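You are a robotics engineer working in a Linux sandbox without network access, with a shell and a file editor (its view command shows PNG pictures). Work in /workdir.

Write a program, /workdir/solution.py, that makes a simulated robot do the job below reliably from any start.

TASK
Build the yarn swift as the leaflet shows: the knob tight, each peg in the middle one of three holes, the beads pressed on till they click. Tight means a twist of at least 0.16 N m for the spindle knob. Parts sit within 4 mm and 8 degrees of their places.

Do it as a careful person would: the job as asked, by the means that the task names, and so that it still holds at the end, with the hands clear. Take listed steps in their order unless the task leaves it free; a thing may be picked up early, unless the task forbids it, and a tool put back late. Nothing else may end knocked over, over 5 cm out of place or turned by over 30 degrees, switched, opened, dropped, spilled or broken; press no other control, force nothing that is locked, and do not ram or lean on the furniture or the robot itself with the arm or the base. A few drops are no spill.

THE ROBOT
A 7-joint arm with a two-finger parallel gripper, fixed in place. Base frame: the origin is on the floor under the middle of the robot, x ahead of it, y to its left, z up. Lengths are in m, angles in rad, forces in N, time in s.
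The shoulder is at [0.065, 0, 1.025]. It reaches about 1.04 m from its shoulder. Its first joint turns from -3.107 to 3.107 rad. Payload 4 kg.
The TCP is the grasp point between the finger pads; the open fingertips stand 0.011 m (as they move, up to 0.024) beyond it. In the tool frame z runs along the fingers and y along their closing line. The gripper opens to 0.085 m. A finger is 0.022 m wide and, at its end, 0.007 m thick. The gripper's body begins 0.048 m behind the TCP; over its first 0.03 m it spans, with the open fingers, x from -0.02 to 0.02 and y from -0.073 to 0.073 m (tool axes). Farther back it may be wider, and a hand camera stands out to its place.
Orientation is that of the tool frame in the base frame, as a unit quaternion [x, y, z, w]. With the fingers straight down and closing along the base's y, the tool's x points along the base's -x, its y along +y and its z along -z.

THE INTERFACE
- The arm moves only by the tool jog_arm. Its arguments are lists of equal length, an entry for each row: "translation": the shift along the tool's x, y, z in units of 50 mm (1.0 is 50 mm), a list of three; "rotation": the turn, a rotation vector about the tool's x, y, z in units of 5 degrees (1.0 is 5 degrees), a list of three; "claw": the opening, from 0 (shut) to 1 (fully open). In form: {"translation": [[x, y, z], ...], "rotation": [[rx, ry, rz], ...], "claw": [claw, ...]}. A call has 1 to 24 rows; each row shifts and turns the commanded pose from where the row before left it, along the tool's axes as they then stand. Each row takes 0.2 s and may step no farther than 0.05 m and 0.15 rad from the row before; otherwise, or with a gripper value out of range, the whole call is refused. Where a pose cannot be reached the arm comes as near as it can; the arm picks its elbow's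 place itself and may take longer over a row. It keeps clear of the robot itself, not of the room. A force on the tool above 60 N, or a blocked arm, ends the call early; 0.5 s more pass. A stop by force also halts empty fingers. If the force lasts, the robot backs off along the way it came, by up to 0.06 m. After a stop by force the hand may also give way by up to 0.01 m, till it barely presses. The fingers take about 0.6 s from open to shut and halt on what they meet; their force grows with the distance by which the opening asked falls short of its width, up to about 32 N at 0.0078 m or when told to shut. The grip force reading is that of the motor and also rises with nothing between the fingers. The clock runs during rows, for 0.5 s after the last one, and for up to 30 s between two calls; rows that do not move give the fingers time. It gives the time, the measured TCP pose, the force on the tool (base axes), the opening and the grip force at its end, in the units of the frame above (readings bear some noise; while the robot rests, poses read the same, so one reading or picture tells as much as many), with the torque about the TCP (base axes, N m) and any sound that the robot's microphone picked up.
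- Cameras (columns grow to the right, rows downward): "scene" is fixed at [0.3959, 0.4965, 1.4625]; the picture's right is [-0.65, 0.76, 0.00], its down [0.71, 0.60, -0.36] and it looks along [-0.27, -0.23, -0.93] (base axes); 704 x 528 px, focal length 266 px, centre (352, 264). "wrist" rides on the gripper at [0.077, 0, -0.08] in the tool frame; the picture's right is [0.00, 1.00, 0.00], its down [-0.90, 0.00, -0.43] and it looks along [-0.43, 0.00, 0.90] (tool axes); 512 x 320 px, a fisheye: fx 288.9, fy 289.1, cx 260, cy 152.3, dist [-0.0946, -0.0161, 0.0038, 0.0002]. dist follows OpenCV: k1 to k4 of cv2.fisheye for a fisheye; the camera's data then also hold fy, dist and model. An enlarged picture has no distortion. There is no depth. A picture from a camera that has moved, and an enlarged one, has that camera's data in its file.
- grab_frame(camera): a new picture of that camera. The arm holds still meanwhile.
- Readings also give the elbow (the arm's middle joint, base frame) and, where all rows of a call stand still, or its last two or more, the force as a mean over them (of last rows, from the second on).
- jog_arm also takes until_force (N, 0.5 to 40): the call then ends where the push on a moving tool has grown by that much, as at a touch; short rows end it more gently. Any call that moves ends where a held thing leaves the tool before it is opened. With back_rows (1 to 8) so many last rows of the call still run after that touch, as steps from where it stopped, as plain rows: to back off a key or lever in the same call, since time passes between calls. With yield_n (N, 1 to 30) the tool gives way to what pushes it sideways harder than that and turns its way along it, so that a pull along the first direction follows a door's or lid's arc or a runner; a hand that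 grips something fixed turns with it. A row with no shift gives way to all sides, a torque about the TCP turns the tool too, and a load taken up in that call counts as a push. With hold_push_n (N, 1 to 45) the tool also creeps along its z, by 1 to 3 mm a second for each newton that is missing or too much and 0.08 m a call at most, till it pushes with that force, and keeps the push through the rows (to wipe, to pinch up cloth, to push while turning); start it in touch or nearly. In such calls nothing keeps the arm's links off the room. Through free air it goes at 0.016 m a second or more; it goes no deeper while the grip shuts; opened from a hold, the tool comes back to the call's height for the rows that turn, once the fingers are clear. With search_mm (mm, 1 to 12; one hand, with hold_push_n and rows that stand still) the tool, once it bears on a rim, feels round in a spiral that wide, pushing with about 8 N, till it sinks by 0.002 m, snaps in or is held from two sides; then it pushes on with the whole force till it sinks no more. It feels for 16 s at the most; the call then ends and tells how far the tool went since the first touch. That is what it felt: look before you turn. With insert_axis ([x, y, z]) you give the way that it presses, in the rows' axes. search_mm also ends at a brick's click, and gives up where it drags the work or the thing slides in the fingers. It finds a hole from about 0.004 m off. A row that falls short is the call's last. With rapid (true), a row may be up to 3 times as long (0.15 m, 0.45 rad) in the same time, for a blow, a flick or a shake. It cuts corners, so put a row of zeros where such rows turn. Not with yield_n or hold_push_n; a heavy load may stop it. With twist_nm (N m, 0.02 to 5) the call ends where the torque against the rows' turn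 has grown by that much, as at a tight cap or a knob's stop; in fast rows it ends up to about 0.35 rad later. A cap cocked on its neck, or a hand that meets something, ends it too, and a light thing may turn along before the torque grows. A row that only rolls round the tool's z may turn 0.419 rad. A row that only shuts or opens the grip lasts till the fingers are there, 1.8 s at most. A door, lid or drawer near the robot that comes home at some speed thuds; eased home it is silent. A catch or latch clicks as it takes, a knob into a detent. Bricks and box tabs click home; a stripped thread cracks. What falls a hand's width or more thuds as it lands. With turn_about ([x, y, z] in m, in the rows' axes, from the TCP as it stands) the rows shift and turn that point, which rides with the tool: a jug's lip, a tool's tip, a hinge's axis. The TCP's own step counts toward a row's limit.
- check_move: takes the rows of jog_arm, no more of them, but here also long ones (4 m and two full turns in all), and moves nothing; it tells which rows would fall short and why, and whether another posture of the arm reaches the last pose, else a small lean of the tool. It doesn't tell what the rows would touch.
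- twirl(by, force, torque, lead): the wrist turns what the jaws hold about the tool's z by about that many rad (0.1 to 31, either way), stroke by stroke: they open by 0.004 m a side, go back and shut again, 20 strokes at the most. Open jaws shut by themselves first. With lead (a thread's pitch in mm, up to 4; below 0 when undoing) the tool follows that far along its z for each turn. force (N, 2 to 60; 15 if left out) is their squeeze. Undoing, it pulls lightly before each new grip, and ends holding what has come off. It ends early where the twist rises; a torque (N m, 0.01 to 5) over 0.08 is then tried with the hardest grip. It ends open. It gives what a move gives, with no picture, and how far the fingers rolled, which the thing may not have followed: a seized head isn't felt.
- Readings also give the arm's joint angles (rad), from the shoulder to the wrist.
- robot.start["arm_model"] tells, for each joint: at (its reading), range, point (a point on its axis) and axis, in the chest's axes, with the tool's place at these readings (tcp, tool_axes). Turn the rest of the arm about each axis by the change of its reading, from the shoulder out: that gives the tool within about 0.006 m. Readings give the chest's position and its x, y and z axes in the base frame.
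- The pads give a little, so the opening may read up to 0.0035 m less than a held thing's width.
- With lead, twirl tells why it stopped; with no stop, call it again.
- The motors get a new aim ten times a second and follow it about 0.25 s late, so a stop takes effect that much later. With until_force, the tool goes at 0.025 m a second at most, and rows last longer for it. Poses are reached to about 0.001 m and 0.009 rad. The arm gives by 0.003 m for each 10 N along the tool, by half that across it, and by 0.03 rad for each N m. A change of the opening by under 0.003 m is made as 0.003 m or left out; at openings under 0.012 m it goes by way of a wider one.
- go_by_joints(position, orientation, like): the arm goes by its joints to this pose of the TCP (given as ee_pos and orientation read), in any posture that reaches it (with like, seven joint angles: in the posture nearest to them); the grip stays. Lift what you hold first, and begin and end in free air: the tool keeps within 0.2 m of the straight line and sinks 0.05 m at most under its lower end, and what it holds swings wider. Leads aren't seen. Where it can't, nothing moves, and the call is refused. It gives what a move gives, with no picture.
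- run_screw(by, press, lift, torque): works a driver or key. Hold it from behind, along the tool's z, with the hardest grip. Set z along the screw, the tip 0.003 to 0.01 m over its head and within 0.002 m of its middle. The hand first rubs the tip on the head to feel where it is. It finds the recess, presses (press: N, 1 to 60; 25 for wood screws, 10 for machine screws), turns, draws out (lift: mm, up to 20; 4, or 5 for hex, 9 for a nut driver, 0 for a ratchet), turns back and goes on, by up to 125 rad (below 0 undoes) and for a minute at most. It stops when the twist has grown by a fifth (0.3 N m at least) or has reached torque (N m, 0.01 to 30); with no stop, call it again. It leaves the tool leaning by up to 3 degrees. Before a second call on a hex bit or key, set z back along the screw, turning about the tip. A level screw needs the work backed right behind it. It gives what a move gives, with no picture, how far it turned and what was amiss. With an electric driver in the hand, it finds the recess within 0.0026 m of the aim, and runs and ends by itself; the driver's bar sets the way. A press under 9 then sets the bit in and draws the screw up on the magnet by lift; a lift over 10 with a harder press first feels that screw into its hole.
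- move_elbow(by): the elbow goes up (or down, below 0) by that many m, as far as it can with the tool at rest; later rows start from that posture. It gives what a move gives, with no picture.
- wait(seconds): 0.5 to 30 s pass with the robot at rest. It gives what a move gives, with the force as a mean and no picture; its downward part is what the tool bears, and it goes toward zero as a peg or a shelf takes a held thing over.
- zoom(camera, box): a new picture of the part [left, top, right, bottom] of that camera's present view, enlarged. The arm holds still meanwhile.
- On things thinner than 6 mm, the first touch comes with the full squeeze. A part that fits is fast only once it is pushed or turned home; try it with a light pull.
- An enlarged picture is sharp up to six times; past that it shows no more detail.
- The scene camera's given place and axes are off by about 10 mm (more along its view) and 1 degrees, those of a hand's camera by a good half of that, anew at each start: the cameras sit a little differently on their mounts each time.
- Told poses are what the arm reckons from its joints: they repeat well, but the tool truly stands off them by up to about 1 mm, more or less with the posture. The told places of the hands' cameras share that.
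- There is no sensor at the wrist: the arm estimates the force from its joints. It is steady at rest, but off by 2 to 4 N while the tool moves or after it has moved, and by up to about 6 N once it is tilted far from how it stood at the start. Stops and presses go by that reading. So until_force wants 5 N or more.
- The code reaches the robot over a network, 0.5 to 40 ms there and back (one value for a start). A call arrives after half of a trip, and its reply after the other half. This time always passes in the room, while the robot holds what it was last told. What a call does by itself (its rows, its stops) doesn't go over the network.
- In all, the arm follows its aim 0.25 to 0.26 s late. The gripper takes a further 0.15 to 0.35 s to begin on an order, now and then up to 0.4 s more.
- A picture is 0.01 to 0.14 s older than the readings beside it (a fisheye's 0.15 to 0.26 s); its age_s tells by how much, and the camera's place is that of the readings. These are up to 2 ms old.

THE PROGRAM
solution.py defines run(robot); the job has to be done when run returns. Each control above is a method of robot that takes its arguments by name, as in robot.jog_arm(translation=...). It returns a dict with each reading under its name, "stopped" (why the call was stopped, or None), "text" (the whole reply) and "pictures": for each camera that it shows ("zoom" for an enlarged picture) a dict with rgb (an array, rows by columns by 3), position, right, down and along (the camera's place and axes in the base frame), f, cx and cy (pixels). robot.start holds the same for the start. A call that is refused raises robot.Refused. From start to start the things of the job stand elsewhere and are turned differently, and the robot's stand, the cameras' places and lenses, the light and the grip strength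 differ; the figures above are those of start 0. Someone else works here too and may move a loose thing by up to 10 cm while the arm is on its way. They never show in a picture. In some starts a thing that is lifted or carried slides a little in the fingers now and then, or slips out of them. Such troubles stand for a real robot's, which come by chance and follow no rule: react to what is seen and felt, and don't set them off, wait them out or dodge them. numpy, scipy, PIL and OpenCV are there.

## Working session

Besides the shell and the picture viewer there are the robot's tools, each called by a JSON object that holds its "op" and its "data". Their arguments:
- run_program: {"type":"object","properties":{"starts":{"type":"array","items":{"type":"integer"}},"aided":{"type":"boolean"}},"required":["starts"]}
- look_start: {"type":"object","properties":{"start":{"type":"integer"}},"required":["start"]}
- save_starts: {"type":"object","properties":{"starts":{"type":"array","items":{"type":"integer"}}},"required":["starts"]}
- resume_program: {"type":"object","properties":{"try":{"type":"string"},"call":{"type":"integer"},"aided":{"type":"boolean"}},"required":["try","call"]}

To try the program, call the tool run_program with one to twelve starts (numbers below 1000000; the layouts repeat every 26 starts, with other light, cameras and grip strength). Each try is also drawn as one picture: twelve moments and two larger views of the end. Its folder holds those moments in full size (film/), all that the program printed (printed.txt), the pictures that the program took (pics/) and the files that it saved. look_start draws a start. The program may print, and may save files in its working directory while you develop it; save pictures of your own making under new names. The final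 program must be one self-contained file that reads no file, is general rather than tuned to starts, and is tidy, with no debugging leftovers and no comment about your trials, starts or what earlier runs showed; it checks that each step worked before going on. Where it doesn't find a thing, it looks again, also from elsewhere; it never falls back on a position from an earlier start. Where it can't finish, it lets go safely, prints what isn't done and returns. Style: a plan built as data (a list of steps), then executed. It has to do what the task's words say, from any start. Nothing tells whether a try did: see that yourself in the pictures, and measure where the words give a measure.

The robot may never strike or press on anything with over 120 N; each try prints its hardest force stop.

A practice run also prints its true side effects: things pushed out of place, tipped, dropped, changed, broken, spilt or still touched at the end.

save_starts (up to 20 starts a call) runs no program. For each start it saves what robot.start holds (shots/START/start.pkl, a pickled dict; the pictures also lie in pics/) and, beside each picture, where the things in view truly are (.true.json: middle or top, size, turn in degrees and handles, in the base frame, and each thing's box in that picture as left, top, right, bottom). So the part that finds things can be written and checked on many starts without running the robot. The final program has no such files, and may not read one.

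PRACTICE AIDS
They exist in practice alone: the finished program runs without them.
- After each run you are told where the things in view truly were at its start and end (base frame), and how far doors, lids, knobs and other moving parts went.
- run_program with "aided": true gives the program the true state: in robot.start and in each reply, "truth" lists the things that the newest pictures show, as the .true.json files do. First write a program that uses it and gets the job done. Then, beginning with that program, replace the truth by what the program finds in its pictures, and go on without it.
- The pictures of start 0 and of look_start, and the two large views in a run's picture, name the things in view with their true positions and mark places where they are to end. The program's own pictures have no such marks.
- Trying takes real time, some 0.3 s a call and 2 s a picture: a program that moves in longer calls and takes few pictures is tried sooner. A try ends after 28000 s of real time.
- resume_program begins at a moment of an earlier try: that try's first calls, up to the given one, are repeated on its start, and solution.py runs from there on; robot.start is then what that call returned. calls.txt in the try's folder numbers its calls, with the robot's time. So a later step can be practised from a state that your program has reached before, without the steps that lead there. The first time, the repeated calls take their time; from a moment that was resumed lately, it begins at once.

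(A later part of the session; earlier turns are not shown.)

```bash
cd /workdir; cat dev/p1.py dev/p2.py
```

```text
"""Builds the yarn swift: finds the parts with the hand camera and fits them in the leaflet's order."""
from collections import Counter
from dataclasses import dataclass, field, replace
from typing import Callable

import cv2
import numpy as np
from scipy.optimize import least_squares
from scipy.spatial.transform import Rotation

MM = 1e-3
DEG = np.pi / 180
UP = np.array([0.0, 0.0, 1.0])
TABLE = 0.74


class Trouble(Exception):
    """An attempt at a step went wrong."""


class Lost(Trouble):
    """A part is nowhere to be found; trying again won't help."""


# ---------------------------------------------------------------- geometry

def wrap(angle, period=2 * np.pi):
    return (angle + period / 2) % period - period / 2


def heading(angle):
    """Level unit vectors at these angles from the x axis."""
    angle = np.asarray(angle, float)
    return np.stack([np.cos(angle), np.sin(angle), np.zeros_like(angle)], -1)


def turn(vector):
    return Rotation.from_rotvec(vector).as_matrix()


def turn_between(a, b):
    """The rotation vector from axes a to axes b, given in a."""
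    return Rotation.from_matrix(a.T @ b).as_rotvec()


def norm(v):
    return np.linalg.norm(v, axis=-1)


def flat(v):
    return np.asarray(v) * (1, 1, 0)


def at_height(p, z):
    return np.array([p[0], p[1], z])


@dataclass(frozen=True)
class Pose:
    p: np.ndarray
    R: np.ndarray = field(default_factory=lambda: np.eye(3))

    def __matmul__(self, other):
        return Pose(self.out(other.p), self.R @ other.R)

    def __add__(self, shift):
        return Pose(self.p + shift, self.R)

    def inverse(self):
        back = np.linalg.inv(self.R)
        return Pose(-back @ self.p, back)

    def out(self, points):
        return np.asarray(points) @ self.R.T + self.p

    def into(self, points):
        return (points - self.p) @ self.R

    @property
    def yaw(self):
        return np.arctan2(self.R[1, 0], self.R[0, 0])

    @property
    def toppled(self):
        return self.R[2, 2] < 0.7


def upright(p, yaw=0.0):
    return Pose(np.asarray(p, float), turn(yaw * UP))


def about(axis, angle):
    """A turn about the vertical through this point."""
    return upright(axis, angle) @ Pose(-axis)


@dataclass(frozen=True)
class Solid:
    """A box, or with round=True a cylinder about z of radius half[0]."""
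    pose: Pose
    half: np.ndarray
    round: bool = False

    def distance(self, points):
        q = np.abs(self.pose.into(points))
        if self.round:
            q = np.stack([np.hypot(q[..., 0], q[..., 1]), q[..., 2]], -1) - self.half[::2]
        else:
            q = q - self.half
        return norm(np.maximum(q, 0)) + np.minimum(q.max(-1), 0)

    def surface(self):
        """Points along its edges, about a centimetre apart."""
        x, y, z = self.half
        if self.round:
            rim = x * heading(np.arange(20) * np.pi / 10)
            points = [rim + up * UP for up in np.linspace(-z, z, int(z / 0.006) + 2)]
        else:
            points = [[(along, a, b) for a in (-y, y) for b in (-z, z)]
                      for along in np.linspace(-x, x, int(x / 0.006) + 2)]
        return self.pose.out(np.vstack(points))


def cylinder(radius, low, high):
    return Solid(Pose(UP * (low + high) / 2 * MM), np.array([radius, radius, (high - low) / 2]) * MM, True)


def block(x0, x1, width, low, high):
    return Solid(Pose(np.array([x0 + x1, 0, low + high]) / 2 * MM), np.array([x1 - x0, width, high - low]) / 2 * MM)


def distance_to(solids, points):
    nearest = np.full(points.shape[:-1], np.inf)
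    for solid in solids:
        nearest = np.minimum(nearest, solid.distance(points))
    return nearest


# ---------------------------------------------------------------- the parts
# A part's frame has its origin in the middle of its underside. Sizes are in mm here. An outline is a
# list of edges, each a row of points with a row of tangents, as seen from an eye in the part's frame.

def circle(radius, z, x=0.0, n=48):
    out = heading(np.arange(n) * 2 * np.pi / n)
    return radius * out + (x, 0, z), np.cross(UP, out)


def near_arc(radius, z, eye, n=16):
    half = 0.85 * np.arccos(min(1.0, radius / max(norm(eye[:2]), 1e-6)))
    out = heading(np.arctan2(eye[1], eye[0]) + np.linspace(-half, half, n if half > 0.3 else 0))
    return radius * out + z * UP, np.cross(UP, out)


def far_arc(radius, z, eye, n=24):
    """The part of a top rim that stands out against what lies behind it."""
    half = np.pi - np.arccos(min(1.0, radius / max(norm(eye[:2]), 1e-6)))
    out = heading(np.arctan2(-eye[1], -eye[0]) + 0.9 * np.linspace(-half, half, n))
    return radius * out + z * UP, np.cross(UP, out)


def segment(a, b, n):
    a, b = np.array(a, float), np.array(b, float)
    return a + (np.arange(n)[:, None] + 0.5) / n * (b - a), np.tile((b - a) / norm(b - a), (n, 1))


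def flanks(radius, low, high, eye, n=12):
    away = norm(eye[:2])
    if away < 1.6 * radius:
        return []
    sides = radius * heading(np.arctan2(eye[1], eye[0]) + np.array([-1, 1]) * np.arccos(radius / away))
    return [segment(side + low * UP, side + high * UP, n) for side in sides]


def contour(profile, eye, n=30):
    """The contour of a round, bulging body, from its (radius, height) pairs from the foot up."""
    r, z = np.transpose(profile)
    cone = r[:-1] + np.diff(r) / np.diff(z) * (eye[2] - z[:-1])
    facing = np.clip(cone / max(norm(eye[:2]), 1e-6), -1, 1)
    halves = [np.pi * (eye[2] < z[0]), *np.arccos(facing), np.pi * (eye[2] > z[-1])]    # that face the eye, face by face
    corners = r.repeat(2), z.repeat(2), np.repeat(halves, 2)[1:-1]
    lengths = np.abs(np.diff(corners[2])) * corners[0][1:]
    lengths[1::2] = np.hypot(np.diff(r), np.diff(z)) * (np.abs(facing) < 1)
    along = np.append(0, np.cumsum(lengths))

    def side(way, ahead):
        r, z, angle = (np.interp((np.arange(n) + 0.5 + ahead) / n * along[-1], along, c) for c in corners)
        return r[:, None] * heading(np.arctan2(eye[1], eye[0]) + way * angle) + z[:, None] * UP

    return [(side(way, 0), side(way, 0.4) - side(way, -0.4)) for way in (-1, 1)]


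def ring_outline(height, *radii):
    return lambda eye: [circle(r, height, n=48 if r > 10 else 32) for r in radii]


def base_outline(eye):
    return [circle(75.3, 5.5, n=72), circle(66, 15.5, n=72), circle(20.8, 40.6), circle(2, 108, n=20),
            *flanks(4.7, 46, 92, eye)]


def arm_outline(notched_top):
    def outline(eye):
        edges = [circle(5.2, 11 if notched_top else 22, n=32)]
        for end in (-1, 1):
            edges += [circle(5.25, 22, x=end * x, n=32) for x in (100, 140, 180)]
            edges += [segment((end * 18, y, 22), (end * 198, y, 22), 45) for y in (-15, 15)]
            edges += [segment((end * x, -13, 22), (end * x, 13, 22), 8) for x in (200, 15.4)[:1 + notched_top]]
        return edges
    return outline


def cross_outline(eye):
    edges = [circle(5.25, 22, x=x, n=16) for x in (100, 180)] + [segment((200, -13, 22), (200, 13, 22), 6)]
    edges += [segment((28, y, 22), (198, y, 22), 30) for y in (-15, 15)]
    quarters = [turn(k * np.pi / 2 * UP) for k in range(4)]
    return [(points @ quarter, tangents @ quarter) for points, tangents in edges for quarter in quarters]


def knob_outline(eye):
    """The ten-sided top, the edges that bound the knob, and its round neck."""
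    edges = [near_arc(14, 0, eye)]
    for side in range(10):
        out = heading((side + 0.5) * np.pi / 5)
        facets = [-UP, out, 0.8 * out + 0.6 * UP, UP]
        for (r, z), below, above in zip([(17, 6), (17, 14), (14.05, 18)], facets, facets[1:]):
            a, b = r * heading(np.array([side, side + 1]) * np.pi / 5) + z * UP
            if z == 18 or (below @ (eye - a)) * (above @ (eye - a)) < 0:
                edges.append(segment(0.9 * a + 0.1 * b, 0.1 * a + 0.9 * b, 7))
    return edges


def peg_top_outline(eye):
    return [circle(2.72, 101, n=24), far_arc(3.97, 99.4, eye, 16), far_arc(7, 89.7, eye),
            *flanks(3.97, 93, 99, eye, 4), *flanks(7, 74, 86, eye, 4)]


def peg_outline(eye):
    return [*peg_top_outline(eye), *flanks(7, 20, 72, eye), near_arc(7, 16.5, eye, 20), *flanks(5, 2, 14, eye, 4)]


def bead_outline(eye):
    underside = [near_arc(10.9, 0, eye, 12), circle(4.2, 0, n=12)] if eye[2] < 0 else []
    return contour([(10.9, 0), (10.9, 11), (10.1, 15.1), (7.55, 18.6), (2.8, 20.6)], eye) + underside


def rack_outline(eye):
    corners = 50 * np.array([[1, 1, 0], [-1, 1, 0], [-1, -1, 0], [1, -1, 0], [1, 1, 0]]) + 21 * UP
    return [segment(a, b, 20) for a, b in zip(corners, corners[1:])]


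# Colours are judged as (red, green, blue), scaled so that the table has TABLE_COLOUR.

def red(c):
    return c[0] > 1.5 * c[1]


def teal(c):
    return c[1] > 1.2 * c[0]


def plain(c):
    return not red(c) and not teal(c)


def light(c):
    return plain(c) and c[1] ** 2 > 1.3 * c[2]


def dark(c):
    return plain(c) and not light(c)


@dataclass(frozen=True, eq=False)
class Kind:
    name: str
    outline: Callable
    solids: tuple
    size: tuple             # length, breadth and height (mm)
    colour: Callable
    count: int = 1
    period: float = 0.0     # the turn after which it looks the same; 0 if it is round
    width: float = 0.0      # between the fingers (mm)
    grip: tuple = (0, 1.5)  # x and z (mm) of the fingers' lowest corner
    leans: tuple = (25, 35, 15, 50)     # of the fingers from the part's axis (degrees), the best first
    telling: int = 20       # so many points of its outline have to show to tell it from other things


def ring(name, colour, height, *radii, **more):
    across = 2 * radii[0]
    return Kind(name, ring_outline(height, *radii), (cylinder(radii[0], 0, height),), (across, across, height),
                colour, width=across, **more)


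BASE = Kind("base", base_outline, (cylinder(75, 0, 5.5), cylinder(66, 0, 15.5), cylinder(42, 0, 23),
                                   cylinder(20.8, 0, 40.6), cylinder(4.7, 0, 94), cylinder(2, 0, 108)),
            (150, 150, 108), plain, width=10, grip=(0, 55), leans=(25, 35))
BEARING = ring("ball bearing", plain, 11, 20, 16.3, 9, 5.1)
WASHER = ring("thrust washer", plain, 9, 25, 5.1)
COLLAR = ring("brass collar", plain, 12, 17.9, 5.1)
DISC = ring("yarn rest disc", teal, 10, 23.9, 7.5, count=4, leans=(30, 40, 50))
PALE_ARM = Kind("pale arm", arm_outline(True),
                (block(-200, -15.4, 30, 0, 22), block(15.4, 200, 30, 0, 22), block(-16, 16, 30, 0, 11)),
                (400, 30, 22), light, period=np.pi, width=30, leans=(10, 20, 30))
DARK_ARM = Kind("dark arm", arm_outline(False), (block(-200, 200, 30, 0, 22),),
                (400, 30, 22), dark, period=np.pi, width=30, grip=(-30, 1.5), leans=(10, 20, 30))
KNOB = Kind("spindle knob", knob_outline, (cylinder(16.5, 6, 14), cylinder(13.5, 0, 18)),
            (34, 34, 18), dark, period=np.pi / 5, width=32.5, leans=(0,))
PEG = Kind("yarn peg", peg_outline, (cylinder(5, 0, 16), cylinder(6.9, 16, 89), cylinder(3, 89, 101)),
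           (14, 14, 101), plain, count=4, width=14, grip=(0, 57), leans=(20, 27, 12, 35), telling=60)
PEG_TOP = replace(PEG, outline=peg_top_outline)
BEAD = Kind("peg bead", bead_outline, (cylinder(10.9, 0, 10), cylinder(6, 0, 18)),
            (22, 22, 20), red, count=4, width=22)
RACK = Kind("peg rack", rack_outline, (block(-50, 50, 100, 0, 21),), (100, 100, 21), plain, period=np.pi / 2)
CROSS = Kind("cross", cross_outline, (), (400, 400, 22), plain, period=np.pi / 2, width=30, grip=(-185, 8))
ARMS = (PALE_ARM, DARK_ARM)
KINDS = (BASE, RACK, PALE_ARM, DARK_ARM, BEARING, WASHER, COLLAR, KNOB, DISC, BEAD, PEG)
RACK_HOLES = np.array([(x, y, 4.7) for x in (-25, 25) for y in (-25, 25)]) * MM


@dataclass(eq=False)
class Thing:
    kind: Kind
    pose: Pose
    fitted: bool = False

    def solids(self):
        return [replace(s, pose=self.pose @ s.pose) for s in self.kind.solids]

    def surface(self):
        return np.vstack([s.surface() for s in self.solids()])

    @property
    def top(self):
        return self.pose.out(self.kind.size[2] * MM * UP)

    @property
    def spot(self):
        """The point of the table under its middle."""
        return at_height((self.pose.p + self.top) / 2, TABLE)


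# ---------------------------------------------------------------- pictures

def sample(image, pixels):
    pixels = np.asarray(pixels, np.float32)
    return cv2.remap(image, pixels[..., 0], pixels[..., 1], cv2.INTER_LINEAR, borderMode=cv2.BORDER_CONSTANT)


def told_pose(picture):
    axes = np.column_stack([picture["right"], picture["down"], picture["along"]])
    return Pose(np.array(picture["position"], float), Rotation.from_matrix(axes).as_matrix())


def project(lens, points):
    """Pixels of points that are given in the camera's frame."""
    x, y, z = np.moveaxis(points, -1, 0)
    if lens.get("model") == "fisheye":
        r = np.hypot(x, y) + 1e-12
        t = np.minimum(np.arctan2(r, z), 1.4)
        scale = t * np.polyval([*lens["dist"][::-1], 1], t * t) / r
    else:
        scale = 1 / np.maximum(z, 1e-4)
    return np.stack([lens["cx"] + lens["f"] * scale * x, lens["cy"] + lens.get("fy", lens["f"]) * scale * y], -1)


@dataclass(frozen=True)
class Match:
    pose: Pose
    quality: float      # the share of the visible outline that lies on an edge of the picture
    count: int          # the visible points of the outline


class View:
    """A picture, with the means to lay a part's outline on its edges."""

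    def __init__(self, picture, camera, fingers=np.zeros((0, 4))):
        self.picture, self.camera, self.fingers = picture, camera, fingers
        self.rgb = np.ascontiguousarray(picture["rgb"])
        self.slopes = {}

    def pixels(self, points):
        return project(self.picture, self.camera.into(points))

    def unhidden(self):
        """A mask of the pixels that show the room and not the fingers or the lens's dark corners."""
        mask = cv2.erode((self.rgb.max(-1) > 0).astype(np.uint8), np.ones((5, 5), np.uint8))
        centres = self.fingers[:, :3]
        sizes = 1.25 * self.picture["f"] * self.fingers[:, 3] / norm(centres - self.camera.p) + 3
        for centre, size in zip(np.round(self.pixels(centres)).astype(int).tolist(), sizes):
            cv2.circle(mask, centre, int(size), 0, -1)
        return mask

    def slope(self, blur):
        """The picture's gradients along columns and rows, and the size of their noise."""
        if blur not in self.slopes:
            image = cv2.GaussianBlur(16 * np.sqrt(self.rgb.astype(np.float32)), (0, 0), blur)
            gx, gy = (cv2.Sobel(image, -1, *d) * blur / 8 for d in ((1, 0), (0, 1)))
            self.slopes[blur] = gx, gy, float(np.median(norm(gx[::4, ::4])))
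        return self.slopes[blur]

    def shows(self, points, own=(), others=()):
        """Which points are in the picture and not behind the fingers or these solids."""
        uv = self.pixels(points)
        seen = np.all((uv > 3) & (uv < np.array(self.rgb.shape[1::-1]) - 4), -1)
        rays = self.camera.p - points
        length = norm(rays)
        rays = rays / length[:, None]
        to_ball = self.fingers[:, :3] - points[:, None]
        along = np.clip(np.einsum("nkj,nj->nk", to_ball, rays), 0, length[:, None])
        seen &= np.all(norm(to_ball - along[..., None] * rays[:, None]) > self.fingers[:, 3], 1)
        middle = points.mean(0) if len(points) else self.camera.p
        others = [s for s in others if s.distance(middle) < 0.3]
        steps = np.minimum(np.arange(0, 0.16, 0.003), length[seen, None])
        path = points[seen, None] + steps[..., None] * rays[seen, None]
        seen[seen] = (distance_to(own, path).min(1) > -0.6 * MM) & (distance_to(others, path).min(1) > 1.5 * MM)
        return seen

    def outline(self, kind, pose, others=()):
        """The visible points of a part's outline and their tangents, in the part's frame."""
        edges = kind.outline(pose.into(self.camera.p) / MM)
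        points, tangents = np.vstack([e[0] for e in edges]) * MM, np.vstack([e[1] for e in edges])
        seen = self.shows(pose.out(points), Thing(kind, pose).solids(), others)
        return points[seen], tangents[seen]

    def normals(self, pose, points, tangents):
        uv = self.pixels(pose.out(points))
        along = self.pixels(pose.out(points + 1e-4 * tangents)) - uv
        return uv, along[:, ::-1] * (1, -1) / (norm(along)[:, None] + 1e-12)

    def crossing(self, pixels, normals, blur):
        """The gradient's size across and along an edge with these normals."""
        gx, gy, _ = self.slope(blur)
        a, b = sample(gx, pixels), sample(gy, pixels)
        nx, ny = normals[..., :1], normals[..., 1:]
        return norm(a * nx + b * ny), norm(a * ny - b * nx)

    def slide(self, pose, points, tangents, reach):
        """The level shift, up to reach, that lays the outline best on edges, and its score."""
        uv, normals = self.normals(pose, points, tangents)
        middle = pose.out(points).mean(0)
        per_metre = (self.pixels(middle + MM * np.eye(3)[:2]) - self.pixels(middle)) / MM
        pixel = 1 / norm(per_metre).max()
        blur = float(np.clip(round(reach / pixel / 20), 1.5, 5))
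        steps = np.arange(-int(reach / pixel / blur), int(reach / pixel / blur) + 1) * pixel * blur
        shifts = np.stack(np.meshgrid(steps, steps), -1).reshape(-1, 2)
        shifts = shifts[norm(shifts) <= reach]
        scores = []
        for some in np.array_split(shifts, len(shifts) // 2000 + 1):
            across, along = self.crossing(uv + (some @ per_metre)[:, None], normals[None], blur)
            scores.append(np.tanh((across - along) / 10).mean(1))
        scores = np.concatenate(scores)
        return np.append(shifts[scores.argmax()], 0), scores.max()

    def edges_near(self, uv, normals, width):
        """For each outline pixel, the nearest clear edge within width, and whether there is one."""
        offsets = np.arange(-width - 0.5, width + 0.6, 0.5)
        across, along = self.crossing(uv[:, None] + offsets[:, None] * normals[:, None], normals[:, None], 1.0)
        inner = across[:, 1:-1]
        peaks = (inner >= across[:, :-2]) & (inner > across[:, 2:]) & (inner > 1.5 * along[:, 1:-1])
        peaks &= inner > max(1.5, 3.5 * self.slope(1.0)[2])
        best = (peaks * np.sqrt(inner) * np.exp(-(offsets[1:-1] / width) ** 2)).argmax(1)
        rows = np.arange(len(uv))
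        a, b, c = (across[rows, best + k] for k in range(3))
        found = peaks[rows, best]
        offset = offsets[best + 1] + found * 0.25 * (a - c) / np.minimum(a - 2 * b + c, -1e-6)
        return uv + offset[:, None] * normals, found

    def match(self, kind, pose, reach, others=(), give=(5, 5, 0, 0, 0, 0), yaws=(0,), axes=np.eye(3)):
        """Fits a part near pose. give: how far it may shift (mm) and turn (degrees) along these axes."""
        best = (-np.inf, pose)
        for yaw in yaws:
            start = Pose(pose.p, pose.R @ turn(yaw * UP))
            points, tangents = self.outline(kind, start, others)
            if len(points) >= 16:
                shift, score = self.slide(start, points, tangents, reach)
                best = max(best, (score, start + shift), key=lambda b: b[0])
        start = best[1]
        points, tangents = self.outline(kind, start, others)
        if len(points) < 16:
            return Match(pose, 0.0, 0)
        spread = np.array(give) * np.repeat([MM, DEG], 3)
        free = np.diag(spread)[spread > 0]
        pivot = start.out(points).mean(0)

        def moved(x):
            change = x @ free
            rotation = turn(axes @ change[3:])
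            return Pose(pivot + rotation @ (start.p - pivot) + axes @ change[:3], rotation @ start.R)

        x = np.zeros(len(free))
        for width in (5, 3.5, 2.5, 2):
            uv, normals = self.normals(moved(x), points, tangents)
            edges, found = self.edges_near(uv, normals, width)

            def misses(x):
                return ((self.pixels(moved(x).out(points[found])) - edges[found]) * normals[found]).sum(1)

            x = least_squares(lambda x: np.append(misses(x), 0.5 * x), x, loss="soft_l1" if width > 4 else "cauchy",
                              f_scale=0.7, xtol=1e-4, ftol=1e-4).x
        return Match(moved(x), float((np.abs(misses(x)) < 1.2).sum() / len(points)), len(points))
```

```bash
cd /workdir; cat dev/p3.py dev/p4.py
```

```text
# ---------------------------------------------------------------- the hand

SHOULDER = np.array([0.06, 0.0, 1.025])
UPPER_ARM, FOREARM, WRIST_TO_TCP = 0.4208, 0.3143, 0.3095
JOINT_SENSES = np.array([1, 1, -1, 1, -1, 1, -1])
JOINT_ENDS = np.array([3.05, 2.2, 3.05, 2.9, 3.05, 2.3, 3.05])
SWIVELS = np.arange(-5, 10) * 0.1       # of the elbow to the right, round the line from shoulder to wrist
EASY_POSTURE = (0.25, 0.0, 1.7, 0.0, 0.7, 0.0)      # of all joints but the first
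WRIST_REACH = (0.29, 0.712)     # from the shoulder, short of the folded and the stretched arm
MAST = np.array([-0.055, 0.16, 0.0])    # the robot's own, which the elbow may meet on a swing to the left
FULL_OPENING = 0.085
PAD_HALF_WIDTH = 0.011


def attitude(yaw, lean):
    """Tool axes with the camera on the side yaw and the fingers leaning out that way."""
    out = heading(yaw)
    x = np.cos(lean) * out + np.sin(lean) * UP
    z = np.sin(lean) * out - np.cos(lean) * UP
    return np.column_stack([x, np.cross(z, x), z])


def yaw_and_lean(axes):
    return np.arctan2(axes[0, 1], -axes[1, 1]), np.arctan2(axes[2, 0], -axes[2, 2])


def bearing(p):
    return np.arctan2(p[1] - SHOULDER[1], p[0] - SHOULDER[0])


def radius(p):
    return norm(flat(p - SHOULDER))


def wrist(tool):
    return tool.p - WRIST_TO_TCP * tool.R[:, 2]


def stretch(tool):
    return norm(wrist(tool) - SHOULDER)


def overreach(tool):
    """How far the wrist would lie outside its working range."""
    return max(0.0, stretch(tool) - WRIST_REACH[1], WRIST_REACH[0] - stretch(tool))


def twist(tool):
    """About how far the last joint would stand from the middle of its range."""
    return abs(wrap(yaw_and_lean(tool.R)[0] - bearing(tool.p)))


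def postures(tool):
    """The joint angles that reach this pose: a row for each swivel and each way to bend the wrist."""
    line, right = (wrist(tool) - SHOULDER) / stretch(tool), heading(bearing(wrist(tool)) - np.pi / 2)
    span = np.clip(stretch(tool), 0.2, UPPER_ARM + FOREARM - MM)
    lift = np.arccos((UPPER_ARM ** 2 + span ** 2 - FOREARM ** 2) / (2 * UPPER_ARM * span))
    bend = np.arccos((span ** 2 - UPPER_ARM ** 2 - FOREARM ** 2) / (2 * UPPER_ARM * FOREARM))
    out = np.outer(np.cos(SWIVELS), np.cross(right, line)) + np.outer(np.sin(SWIVELS), right)
    along, hinge = np.cos(lift) * line + np.sin(lift) * out, np.cross(out, line)
    upper_arm = Rotation.from_matrix(np.stack([np.cross(hinge, along), hinge, along], -1))
    hand = (upper_arm * Rotation.from_rotvec([0, bend, 0])).inv() * Rotation.from_matrix(tool.R * (-1, -1, 1))
    angles = np.column_stack([upper_arm.as_euler("ZYZ"), np.full(len(SWIVELS), bend), hand.as_euler("ZYZ")])
    other_way = angles * (1, 1, 1, 1, 1, -1, 1) + np.pi * np.array([0, 0, 0, 0, 1, 0, 1])
    return wrap(np.vstack([angles, other_way]) * JOINT_SENSES)


def links(angles):
    """The places of the elbow and the wrist and the tool's axes, for each row of joint angles."""
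    angles = angles * JOINT_SENSES
    upper_arm = Rotation.from_euler("ZYZ", angles[:, :3])
    forearm = upper_arm * Rotation.from_euler("Y", angles[:, 3:4])
    elbow = SHOULDER + upper_arm.apply(UPPER_ARM * UP)
    axes = (forearm * Rotation.from_euler("ZYZ", angles[:, 4:])).as_matrix() * (-1, -1, 1)
    return elbow, elbow + forearm.apply(FOREARM * UP), axes


def strain(angles):
    """A cost for each posture that is near a joint's end, a straight shoulder, a straight or wound wrist, or the mast."""
    elbow, end, _ = links(angles)
    to_the_right = np.cross(elbow - SHOULDER, end - SHOULDER)[:, 2] / radius(end)
    upper_arm, forearm = (norm(flat(np.linspace(elbow, to, 12) - MAST)).min(0) for to in (SHOULDER, end))
    wants = [*((0.5 - JOINT_ENDS + np.abs(angles)).T / 0.15), (0.35 - angles[:, 1]) / 0.12,
             (0.6 - np.abs(angles[:, 5])) / 0.25, (np.abs(angles[:, 4]) - np.where(angles[:, 5] > 0, 2.1, 1.3)) / 0.25,
             (0.16 - upper_arm) / 0.012, (0.12 - forearm) / 0.012]
    return (np.maximum(wants, 0) ** 2).sum(0) + ((to_the_right - 0.07) / 0.18) ** 2


def least_strain(tool):
    return strain(postures(tool)).min()


def fingertip(opening):
    """How far the fingertips stand beyond the TCP; the fingers swing on parallel links."""
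    return np.sqrt(0.05715 ** 2 - (0.0366 - (FULL_OPENING - opening) / 2) ** 2) - 0.0331


def finger_balls(opening):
    """Balls (x, y, z, radius) that cover the fingers, in the tool's frame."""
    tip, y = fingertip(opening), opening / 2
    balls = [(x, y + 0.0036, tip - back, 0.0045) for x in (-0.0075, 0, 0.0075) for back in np.arange(4, 40, 6) * MM]
    for x in (-0.006, 0.006):
        balls += [(x, y + 0.011, tip - 0.026, 0.008), (x, y + 0.014, tip - 0.038, 0.011),
                  (x, y + 0.02, tip - 0.052, 0.013), (x, 0.039 + y / 2, -0.052, 0.015), (x, 0.052, -0.072, 0.016)]
    balls = np.array(balls)
    return np.vstack([balls, balls * (1, -1, 1, 1)])


BODY_BALLS = np.array([(0, y, -0.066, 0.021) for y in (-0.03, -0.01, 0.01, 0.03)]
                      + [(0, 0, -back, 0.046) for back in np.arange(0.115, 0.33, 0.03)]
                      + [(0.08, 0, -0.095, 0.028), (0.055, 0, -0.115, 0.025), (0.06, 0, -0.16, 0.04)])


def hand_balls(opening):
    return np.vstack([finger_balls(opening), BODY_BALLS])


def room(solids, tools, balls):
    """The least distance between these solids and these balls, for each pose of the tool."""
    centres = np.array([tool.out(balls[:, :3]) for tool in tools])
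    return np.minimum((distance_to(solids, centres) - balls[:, 3]).min(1), 1.0)


def straight(start, goal, step=0.03):
    shift, rotation = goal.p - start.p, turn_between(start.R, goal.R)
    count = int(np.ceil(max(norm(shift) / step, norm(rotation) / 0.12, 1)))
    return [Pose(start.p + k * shift, start.R @ turn(k * rotation)) for k in np.arange(1, count + 1) / count]


def swing(start, goal, angles):
    """The poses of a swing round the shoulder that keeps the wrist, now at these joint angles, from winding up."""
    def polar(tool, near):
        yaw, lean = yaw_and_lean(tool.R)
        angle = bearing(tool.p)
        return np.array([radius(tool.p), angle, tool.p[2], near + wrap(yaw - angle - near), lean])

    begin = polar(start, angles[4] + angles[6])
    change = polar(goal, 0.0) - begin
    length = norm(change[:3] * (1, max(begin[0], begin[0] + change[0]), 1))
    count = int(np.ceil(max(length / 0.03, np.hypot(change[1] + change[3], change[4]) / 0.11, 1)))
    return [within_reach(Pose(at_height(SHOULDER + r * heading(angle), z), attitude(angle + roll, lean)))
            for r, angle, z, roll, lean in begin + np.arange(1, count)[:, None] / count * change] + [goal]


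def within_reach(tool, farthest=1.0):
    """The pose, shifted toward or away from the shoulder till the arm reaches it."""
    inward = -heading(bearing(tool.p))
    tool = tool + max(0.0, radius(tool.p) - farthest) * inward
    while stretch(tool) > WRIST_REACH[1] and radius(tool.p) > 0.35:
        tool = tool + 0.005 * inward
    while stretch(tool) < WRIST_REACH[0]:
        tool = tool + -0.005 * inward
    return tool


def highest_above(tool, z):
    """The pose raised toward this height as far as the arm reaches."""
    while z > tool.p[2] and stretch(Pose(at_height(tool.p, z), tool.R)) > WRIST_REACH[1] + 0.008:
        z -= 0.005
    return Pose(at_height(tool.p, z), tool.R)


class Hand:
    """Moves the tool and keeps its latest readings."""

    def __init__(self, robot):
        self.robot = robot
        self.opening = FULL_OPENING
        self.holding = 0.0      # the width of what the fingers hold
        self.heard = ""
        self.stuck = False
        self.note(robot.start)
        self.aim = self.pose    # the commanded pose, from which the tool gives way under a load

    def note(self, reply):
        self.reply = reply
        self.pose = Pose(np.array(reply["ee_pos"], float), Rotation.from_quat(reply["orientation"]).as_matrix())
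        self.angles = np.array(reply["joint angles"], float)
        self.force = np.array(reply["ft_force"], float)
        self.width = reply["width"]
        self.heard += str(reply.get("heard", ""))
        if reply.get("stopped") or any(key.startswith("out of reach") for key in reply):
            self.aim = self.pose
        if self.width < self.holding - 0.007:
            self.holding = 0.0
            raise Trouble("the part slipped out of the fingers")
        return not reply.get("stopped")

    def follow(self, path, still=0, **guard):
        """Runs through these poses, a row each. False if the move was stopped."""
        path = [self.aim, *(straight(self.aim, path[0], 0.045) if path else []), *path[1:]]
        path += path[-1:] * still
        for first in range(0, len(path) - 1, 24):
            poses = path[first:first + 25]
            rows = [a.inverse() @ b for a, b in zip(poses, poses[1:])]
            self.aim = poses[-1]
            if not self.note(self.robot.jog_arm(
                    translation=[(s.p / 0.05).tolist() for s in rows],
                    rotation=[(turn_between(np.eye(3), s.R) / (5 * DEG)).tolist() for s in rows],
                    claw=[float(self.opening / FULL_OPENING)] * len(rows), **guard)):
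                return False
        return True

    def line(self, goal, step=0.03, **options):
        return self.follow(straight(self.aim, goal, step), **options)

    def shift(self, by, step=0.03, **options):
        return self.line(self.aim + by, step, **options)

    def settle(self, goal, point=np.zeros(3), within=0.45 * MM):
        """Brings a point that rides with the tool to where goal puts it, as nearly as the joints allow."""
        for attempt in range(7):
            miss = goal.out(point) - self.pose.out(point)
            askew = norm(turn_between(self.pose.R, goal.R))
            if norm(flat(miss)) < within + attempt * 0.05 * MM and abs(miss[2]) < 1.5 * MM and askew < 0.013:
                return
            target = self.aim + miss * (0.7 if norm(miss) < 1.5 * MM else 1)
            if askew > 0.01:
                target = self.aim @ self.pose.inverse() @ goal
            if not self.line(target, 0.005, still=2, until_force=14):
                break
        if norm(goal.out(point) - self.pose.out(point)) > 3 * MM:
            self.stuck = True
            raise Trouble("the hand doesn't get to its place")

    def hop(self, tool, angles):
        """Goes by the joints to this pose, in this posture. False if the move was stopped."""
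        try:
            reply = self.robot.go_by_joints(position=tool.p.tolist(), like=angles.tolist(),
                                            orientation=Rotation.from_matrix(tool.R).as_quat().tolist())
        except self.robot.Refused:
            return self.line(tool)
        self.aim = tool
        return self.note(reply)

    def unwind(self):
        """Rises and takes the joints to an easy posture high over the table."""
        self.line(highest_above(self.pose, max(self.pose.p[2], TABLE + 0.3)))
        path = np.linspace(self.angles, [bearing(self.pose.p), *EASY_POSTURE], 6)[1:]
        for angles, _, end, axes in zip(path, *links(path)):
            if not self.hop(Pose(end + WRIST_TO_TCP * axes[:, 2], axes), angles):
                raise Trouble("the hand met something on its way")
        self.stuck = False

    def set_opening(self, opening):
        self.opening = float(np.clip(opening, 0, FULL_OPENING))
        self.holding = 0.0
        self.follow([], still=1)

    def rest(self, seconds=0.5):
        self.note(self.robot.wait(seconds=seconds))


class Eye:
    """Takes pictures with the hand camera, whose true mount on the hand is found by calibration."""

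    def __init__(self, hand):
        self.hand = hand
        self.lens = hand.robot.start["pictures"]["wrist"]
        told = hand.pose.inverse() @ told_pose(self.lens)
        self.axes = Pose(np.zeros(3), told.R)
        self.mount = self.axes.inverse() @ told

    def camera(self, tool):
        return tool @ self.axes @ self.mount

    def tool_for(self, target, yaw, lean, distance, aside=(0, 0)):
        """The tool's pose that has target at this distance before the camera, off its axis by aside."""
        tool = Pose(np.zeros(3), attitude(yaw, lean))
        return tool + (target - self.camera(tool).out([*aside, distance]))

    def view(self, picture, tool, camera):
        balls = np.vstack([finger_balls(self.hand.width), BODY_BALLS[:4]])
        balls[:, :3] = tool.out(balls[:, :3])
        return View(picture, camera, balls)

    def foresee(self, tool):
        """A view from this pose, good for asking what it would show."""
        return self.view(self.lens, tool, self.camera(tool))

    def taken(self, picture):
        return self.view(picture, self.hand.pose, Pose(self.hand.pose.p, told_pose(picture).R) @ self.mount)

    def wide(self):
        self.hand.rest()
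        return self.taken(self.hand.robot.grab_frame(camera="wrist")["pictures"]["wrist"])

    def look(self, points, margin=0.01):
        """An enlarged picture of these points and what lies within margin of them."""
        self.hand.rest()
        around = (np.reshape(points, (-1, 1, 3)) + margin * heading(np.arange(8) * np.pi / 4)).reshape(-1, 3)
        uv = self.foresee(self.hand.pose).pixels(around)
        size = np.array(self.lens["rgb"].shape[1::-1], float)
        low, high = np.clip(uv.min(0), 0, size), np.clip(uv.max(0), 0, size)
        half = np.clip((high - low).max() / 2, 40, size[1] / 2)
        middle = np.clip((low + high) / 2, half, size - half)
        box = [*(middle - half).tolist(), *(middle + half).tolist()]
        return self.taken(self.hand.robot.zoom(camera="wrist", box=box)["pictures"]["zoom"])

    def calibrate(self, sightings):
        """Fits the mount to (camera, point) pairs: one point of known height, as each view placed it."""
        frames = [camera @ self.mount.inverse() for camera, _ in sightings]
        seen = np.array([camera.into(point) for camera, point in sightings])
        rough = np.median([point for _, point in sightings], 0)

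        def mount(x):
            return self.mount @ Pose(x[:3] * MM, turn(x[3:6] * MM))

        def misses(x):
            point = at_height(rough[:2] + x[6:] * MM, TABLE + DISC.size[2] * MM)
            rays = np.array([(frame @ mount(x)).into(point) for frame in frames])
            return (rays - seen * rays[:, 2:] / seen[:, 2:])[:, :2] / MM

        x = least_squares(lambda x: np.append(misses(x), x[:6] / 50), np.zeros(8), loss="soft_l1", f_scale=0.3).x
        if np.percentile(norm(misses(x)), 75) > 0.8:
            raise Trouble("the views of the calibration don't agree")
        self.mount = mount(x)


# ---------------------------------------------------------------- the table

TABLE_COLOUR = np.array([0.87, 0.99, 1.14])
TINT = 0.08     # half of what the table is bluer than grey, whatever the camera's colour cast
CELL = 0.002
GRID = np.stack(np.meshgrid(np.arange(-0.95, 1.1, CELL), np.arange(-1.0, 1.0, CELL), [TABLE + 0.006]), -1)[:, :, 0]


def grown(mask, by):
    size = 2 * int(round(by / CELL)) + 1
    return cv2.dilate(mask.astype(np.uint8), cv2.getStructuringElement(cv2.MORPH_ELLIPSE, (size, size))) > 0


def shrunk(mask, by):
    return ~grown(~mask, by)


def patches(mask, least):
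    """The connected parts of a mask that cover at least this area."""
    count, labels, stats, _ = cv2.connectedComponentsWithStats(mask.astype(np.uint8), connectivity=4)
    return [labels == k for k in range(1, count) if stats[k, cv2.CC_STAT_AREA] * CELL ** 2 >= least]


def hull(mask, least):
    """The convex hull of those parts of a mask that cover at least this area."""
    filled = np.zeros(mask.shape, np.uint8)
    if parts := patches(mask, least):
        cv2.fillConvexPoly(filled, cv2.convexHull(cv2.findNonZero(np.any(parts, 0).astype(np.uint8))), 1)
    return filled > 0


def middle_bearing(points, otherwise):
    """The bearing of the middle of those points that are within easy reach."""
    points = points[np.abs(radius(points) - 0.6) < 0.25]
    return bearing(points.mean(0)) if len(points) else otherwise


@dataclass(frozen=True)
class Blob:
    pose: Pose          # its middle, with x along its length
    length: float
    breadth: float
    colour: np.ndarray


class Map:
    """A picture laid out on the plane of the table."""

    def __init__(self, view, reach=0.42):
        self.view = view
        column, row = np.round((view.camera.p - GRID[0, 0])[:2] / CELL).astype(int)
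        cells = int(reach / CELL)
        self.window = np.s_[max(row - cells, 0):row + cells, max(column - cells, 0):column + cells]
        self.points = GRID[self.window]
        pixels = view.pixels(self.points)
        rgb = cv2.blur(sample(view.rgb, pixels).astype(np.float32), (2, 2)) + 4
        self.seen = (sample(view.unhidden(), pixels) > 0) & (view.camera.into(self.points)[..., 2] > 0)
        blueness = np.log(rgb[..., 2] / rgb[..., :2].max(-1))
        bluest = np.percentile(np.where(self.seen, blueness, -1), 100 - 5 * self.seen.mean())
        bluish = self.seen & (blueness > max(bluest - TINT, 0.02))
        self.bare, self.colours = bluish, rgb
        if bluish.any():
            self.bare = self.seen & (blueness > np.median(blueness[bluish]) - TINT)
            self.colours = rgb / np.median(rgb[bluish], 0) * TABLE_COLOUR

    def beneath(self, point):
        """Whether the camera looks down steeply enough on this point."""
        return norm(flat(point - self.view.camera.p)) < 0.9 * (self.view.camera.p[2] - TABLE)

    def cover(self, solids):
        """The cells that these solids hide."""
        eye = self.view.camera.p
        mask = np.zeros(self.seen.shape, np.uint8)
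        for solid in solids:
            rays = solid.surface() - eye
            cast = eye + rays * (self.points[0, 0, 2] - eye[2]) / np.minimum(rays[:, 2:], -0.02)
            cells = np.round((cast - self.points[0, 0])[:, :2] / CELL).astype(np.int32)
            cv2.fillConvexPoly(mask, cv2.convexHull(cells), 1)
        return mask > 0

    def blobs(self, solids):
        """What lies on the table beneath the camera, besides these solids."""
        unknown = self.seen & shrunk(hull(self.bare, 0.005), 0.004) & ~grown(self.cover(solids), 0.004)
        for patch in patches(grown(shrunk(unknown & ~self.bare, CELL), CELL), 1.2e-4):
            rim = grown(patch, 0.006) & ~grown(patch, CELL) & unknown
            if patch.sum() * CELL ** 2 < 0.035 and rim.any() and self.bare[rim].mean() > 0.6:
                middle, sides, angle = cv2.minAreaRect(self.points[patch][:, :2].astype(np.float32))
                yaw = angle * DEG + (sides[1] > sides[0]) * np.pi / 2
                if self.beneath(at_height(middle, TABLE)):
                    yield Blob(upright(at_height(middle, TABLE), yaw), max(sides) + CELL, min(sides) + CELL,
                               np.median(self.colours[patch], 0))

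    def paper_edge(self):
        """Points where a large bright sheet borders on the bare table."""
        bright = self.seen & ~self.bare & (self.colours[..., 1] > 1.15)
        sheets = [grown(patch, 0.004) & self.bare for patch in patches(grown(bright, CELL), 0.022)]
        return self.points[np.any([np.zeros_like(bright), *sheets], 0)]


def leaflet_solids(edge):
    """The leaning leaflet, from points on its border, most of which lie along its foot."""
    if len(edge) < 100:
        return []

    def best_line(yaw):
        depth = edge @ heading(yaw)
        counts, bounds = np.histogram(depth, np.arange(depth.min(), depth.max() + 0.016, 0.008))
        return counts.max(), yaw, bounds[counts.argmax()] + 0.004

    _, yaw, depth = max(best_line(yaw) for yaw in bearing(edge.mean(0)) + np.arange(-50, 50, 0.5) * DEG)
    foot = upright(at_height(depth * heading(yaw), TABLE), yaw)
    along = foot.into(edge)
    ends = np.percentile(along[np.abs(along[:, 0]) < 0.006, 1], [1, 99])
    board = Pose(np.array([0, ends.mean(), 0]), turn([0, -60 * DEG, 0])) @ Pose(np.array([0.15, 0, -0.06]))
    return [Solid(foot @ board, np.array([0.16, max(np.ptp(ends) / 2, 0.44 - np.ptp(ends) / 2) + 0.01, 0.06]))]


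def guesses(kind, blob):
    """The poses in which a part of this kind could make this blob, or a blob of which this is a part."""
    length, breadth, height = np.array(kind.size) * MM
    along = blob.pose.R[:, 0]
    if not kind.colour(blob.colour):
        return []
    if kind is PEG:
        spots = [blob.pose.p + end * along * (blob.length - height) / 2 for end in (-1, 1)]
        slender = 0.045 < blob.length < 0.125 and blob.breadth < 0.024
        return [lying(kind, spot, way) for spot in spots for way in (along, -along) if slender]
    if kind in ARMS:
        return [blob.pose] * bool(0.15 < blob.length < 1.1 * length and 0.8 < blob.breadth / breadth < 1.9)
    if not (0.75 < blob.length / length < 1.2 + 0.8 * height / length and blob.breadth > 0.4 * breadth):
        return []
    turns = np.linspace(0, kind.period, int(kind.period / (11 * DEG)), endpoint=False) if kind.period else [0]
    return [upright(blob.pose.p, blob.pose.yaw + by) for by in turns]


def lying(kind, spot, way, tilt=90):
    """The pose of a round part over this spot that has toppled toward way by tilt (degrees)."""
    axes = turn(tilt * DEG * np.cross(UP, way)) @ np.column_stack([way, np.cross(UP, way), UP])
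    return Pose(spot + (kind.width * UP - kind.size[2] * axes[:, 2]) / 2 * MM, axes)


def sight(view, kind, pose, reach, others=()):
    """Fits a part that rests in about this pose on the table.

    An arm is also tried farther along its length, since its edges and most of its holes fit there as well,
    and a bead that doesn't fit well is tried on each of the faces on which it can rest.
    """
    def fit(start):
        turns = kind.period > 0 or start.toppled
        return view.match(kind, start, reach, others, give=(5, 5, 3, 0, 0, 8 * turns)), start

    def best(fits):
        return max(fits, key=lambda fit: fit[0].quality - 0.08 * fit[1].toppled)

    match, pose = best(fit(pose + by * pose.R[:, 0]) for by in (np.arange(-6, 7) * 0.02 if kind in ARMS else [0]))
    if kind is BEAD and match.quality < 0.8:
        spot = Thing(kind, pose).spot
        ways = heading(np.arange(20) * np.pi / 10)
        starts = [Pose(spot)] + [lying(kind, spot, way, tilt) for way in ways for tilt in (90, 101, 126, 157)]
        match, pose = best([(match, pose), *map(fit, starts)])
    ray = match.pose.out(kind.size[2] * MM * UP) - view.camera.p
    return replace(match, pose=match.pose + ray * (pose.p[2] - match.pose.p[2]) / ray[2])


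class Scene:
    """What is known to stand on the table."""

    def __init__(self, eye):
        self.eye = eye
        self.things = []
        self.held = None
        self.leaflet = []
        self.paper_edge = np.zeros((0, 3))
        self.table = np.zeros(GRID.shape[:2], bool)

    def of(self, kind):
        return [thing for thing in self.things if thing.kind is kind]

    def loose(self, *kinds):
        return [t for t in self.things if t.kind in (kinds or KINDS) and not t.fitted and t is not self.held]

    def missing(self):
        return [kind for kind in KINDS if len(self.of(kind)) < kind.count]

    def forget(self, thing):
        self.things = [other for other in self.things if other is not thing]

    def solids(self, *but):
        return self.leaflet + [s for thing in self.things if thing not in (self.held, *but) for s in thing.solids()]

    def spots(self):
        """Points all over the table, well away from its edges."""
        return flat(GRID[::8, ::8][shrunk(hull(self.table, 0.1), 0.06)[::8, ::8]]) + TABLE * UP

    def notice(self, charting=False):
        """Looks round: forgets the loose things that are gone from their places and finds the new ones."""
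        chart = Map(self.eye.wide())
        if charting:
            self.table[chart.window] |= chart.bare
            self.paper_edge = np.vstack([self.paper_edge, chart.paper_edge()])
            self.leaflet = leaflet_solids(self.paper_edge)
        for thing in [thing for thing in self.loose() if chart.beneath(thing.spot)]:
            place = shrunk(chart.cover(thing.solids()), 0.004)
            open_to_view = place & chart.seen & ~grown(chart.cover(self.solids(thing)), 0.004)
            if open_to_view.sum() > max(12, 0.3 * place.sum()) and chart.bare[open_to_view].mean() > 0.45:
                self.forget(thing)
        for blob in chart.blobs(self.solids()):
            self.identify(blob, [kind for kind in KINDS if kind is not PEG])
        for rack in self.of(RACK):
            if PEG in self.missing() and chart.beneath(rack.pose.p):
                self.count_pegs(rack)
            for blob in chart.blobs(self.solids()) if PEG in self.missing() else []:
                self.identify(blob, [PEG])

    def identify(self, blob, kinds):
        open_kinds = [kind for kind in kinds if sum(thing.fitted for thing in self.of(kind)) < kind.count]
        trials = [(kind, pose) for kind in open_kinds for pose in guesses(kind, blob)]
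        if trials:
            ends = blob.pose.out([(way * (blob.length - blob.breadth) / 2, 0, 0.01) for way in (-1, 1)])
            view = self.eye.look(ends, blob.breadth / 2 + 0.025)
            self.add(*max(((kind, sight(view, kind, pose, 0.016, self.solids())) for kind, pose in trials),
                          key=lambda trial: trial[1].quality))

    def count_pegs(self, rack):
        view = self.eye.look([rack.pose.p, rack.pose.p + 0.106 * UP], 0.05)
        for hole in rack.pose.out(RACK_HOLES):
            if all(norm(flat(peg.pose.p - hole)) > 0.02 for peg in self.of(PEG)):
                self.add(PEG, sight(view, PEG, Pose(hole), 0.004, self.solids()))

    def add(self, kind, match):
        if match.quality >= 0.5 and match.count >= 25:
            thing = Thing(kind, match.pose)
            for earlier in self.loose(kind):
                if kind.count == 1 or norm(earlier.spot - thing.spot) < kind.size[1] * MM:
                    self.forget(earlier)
            self.things.append(thing)
```

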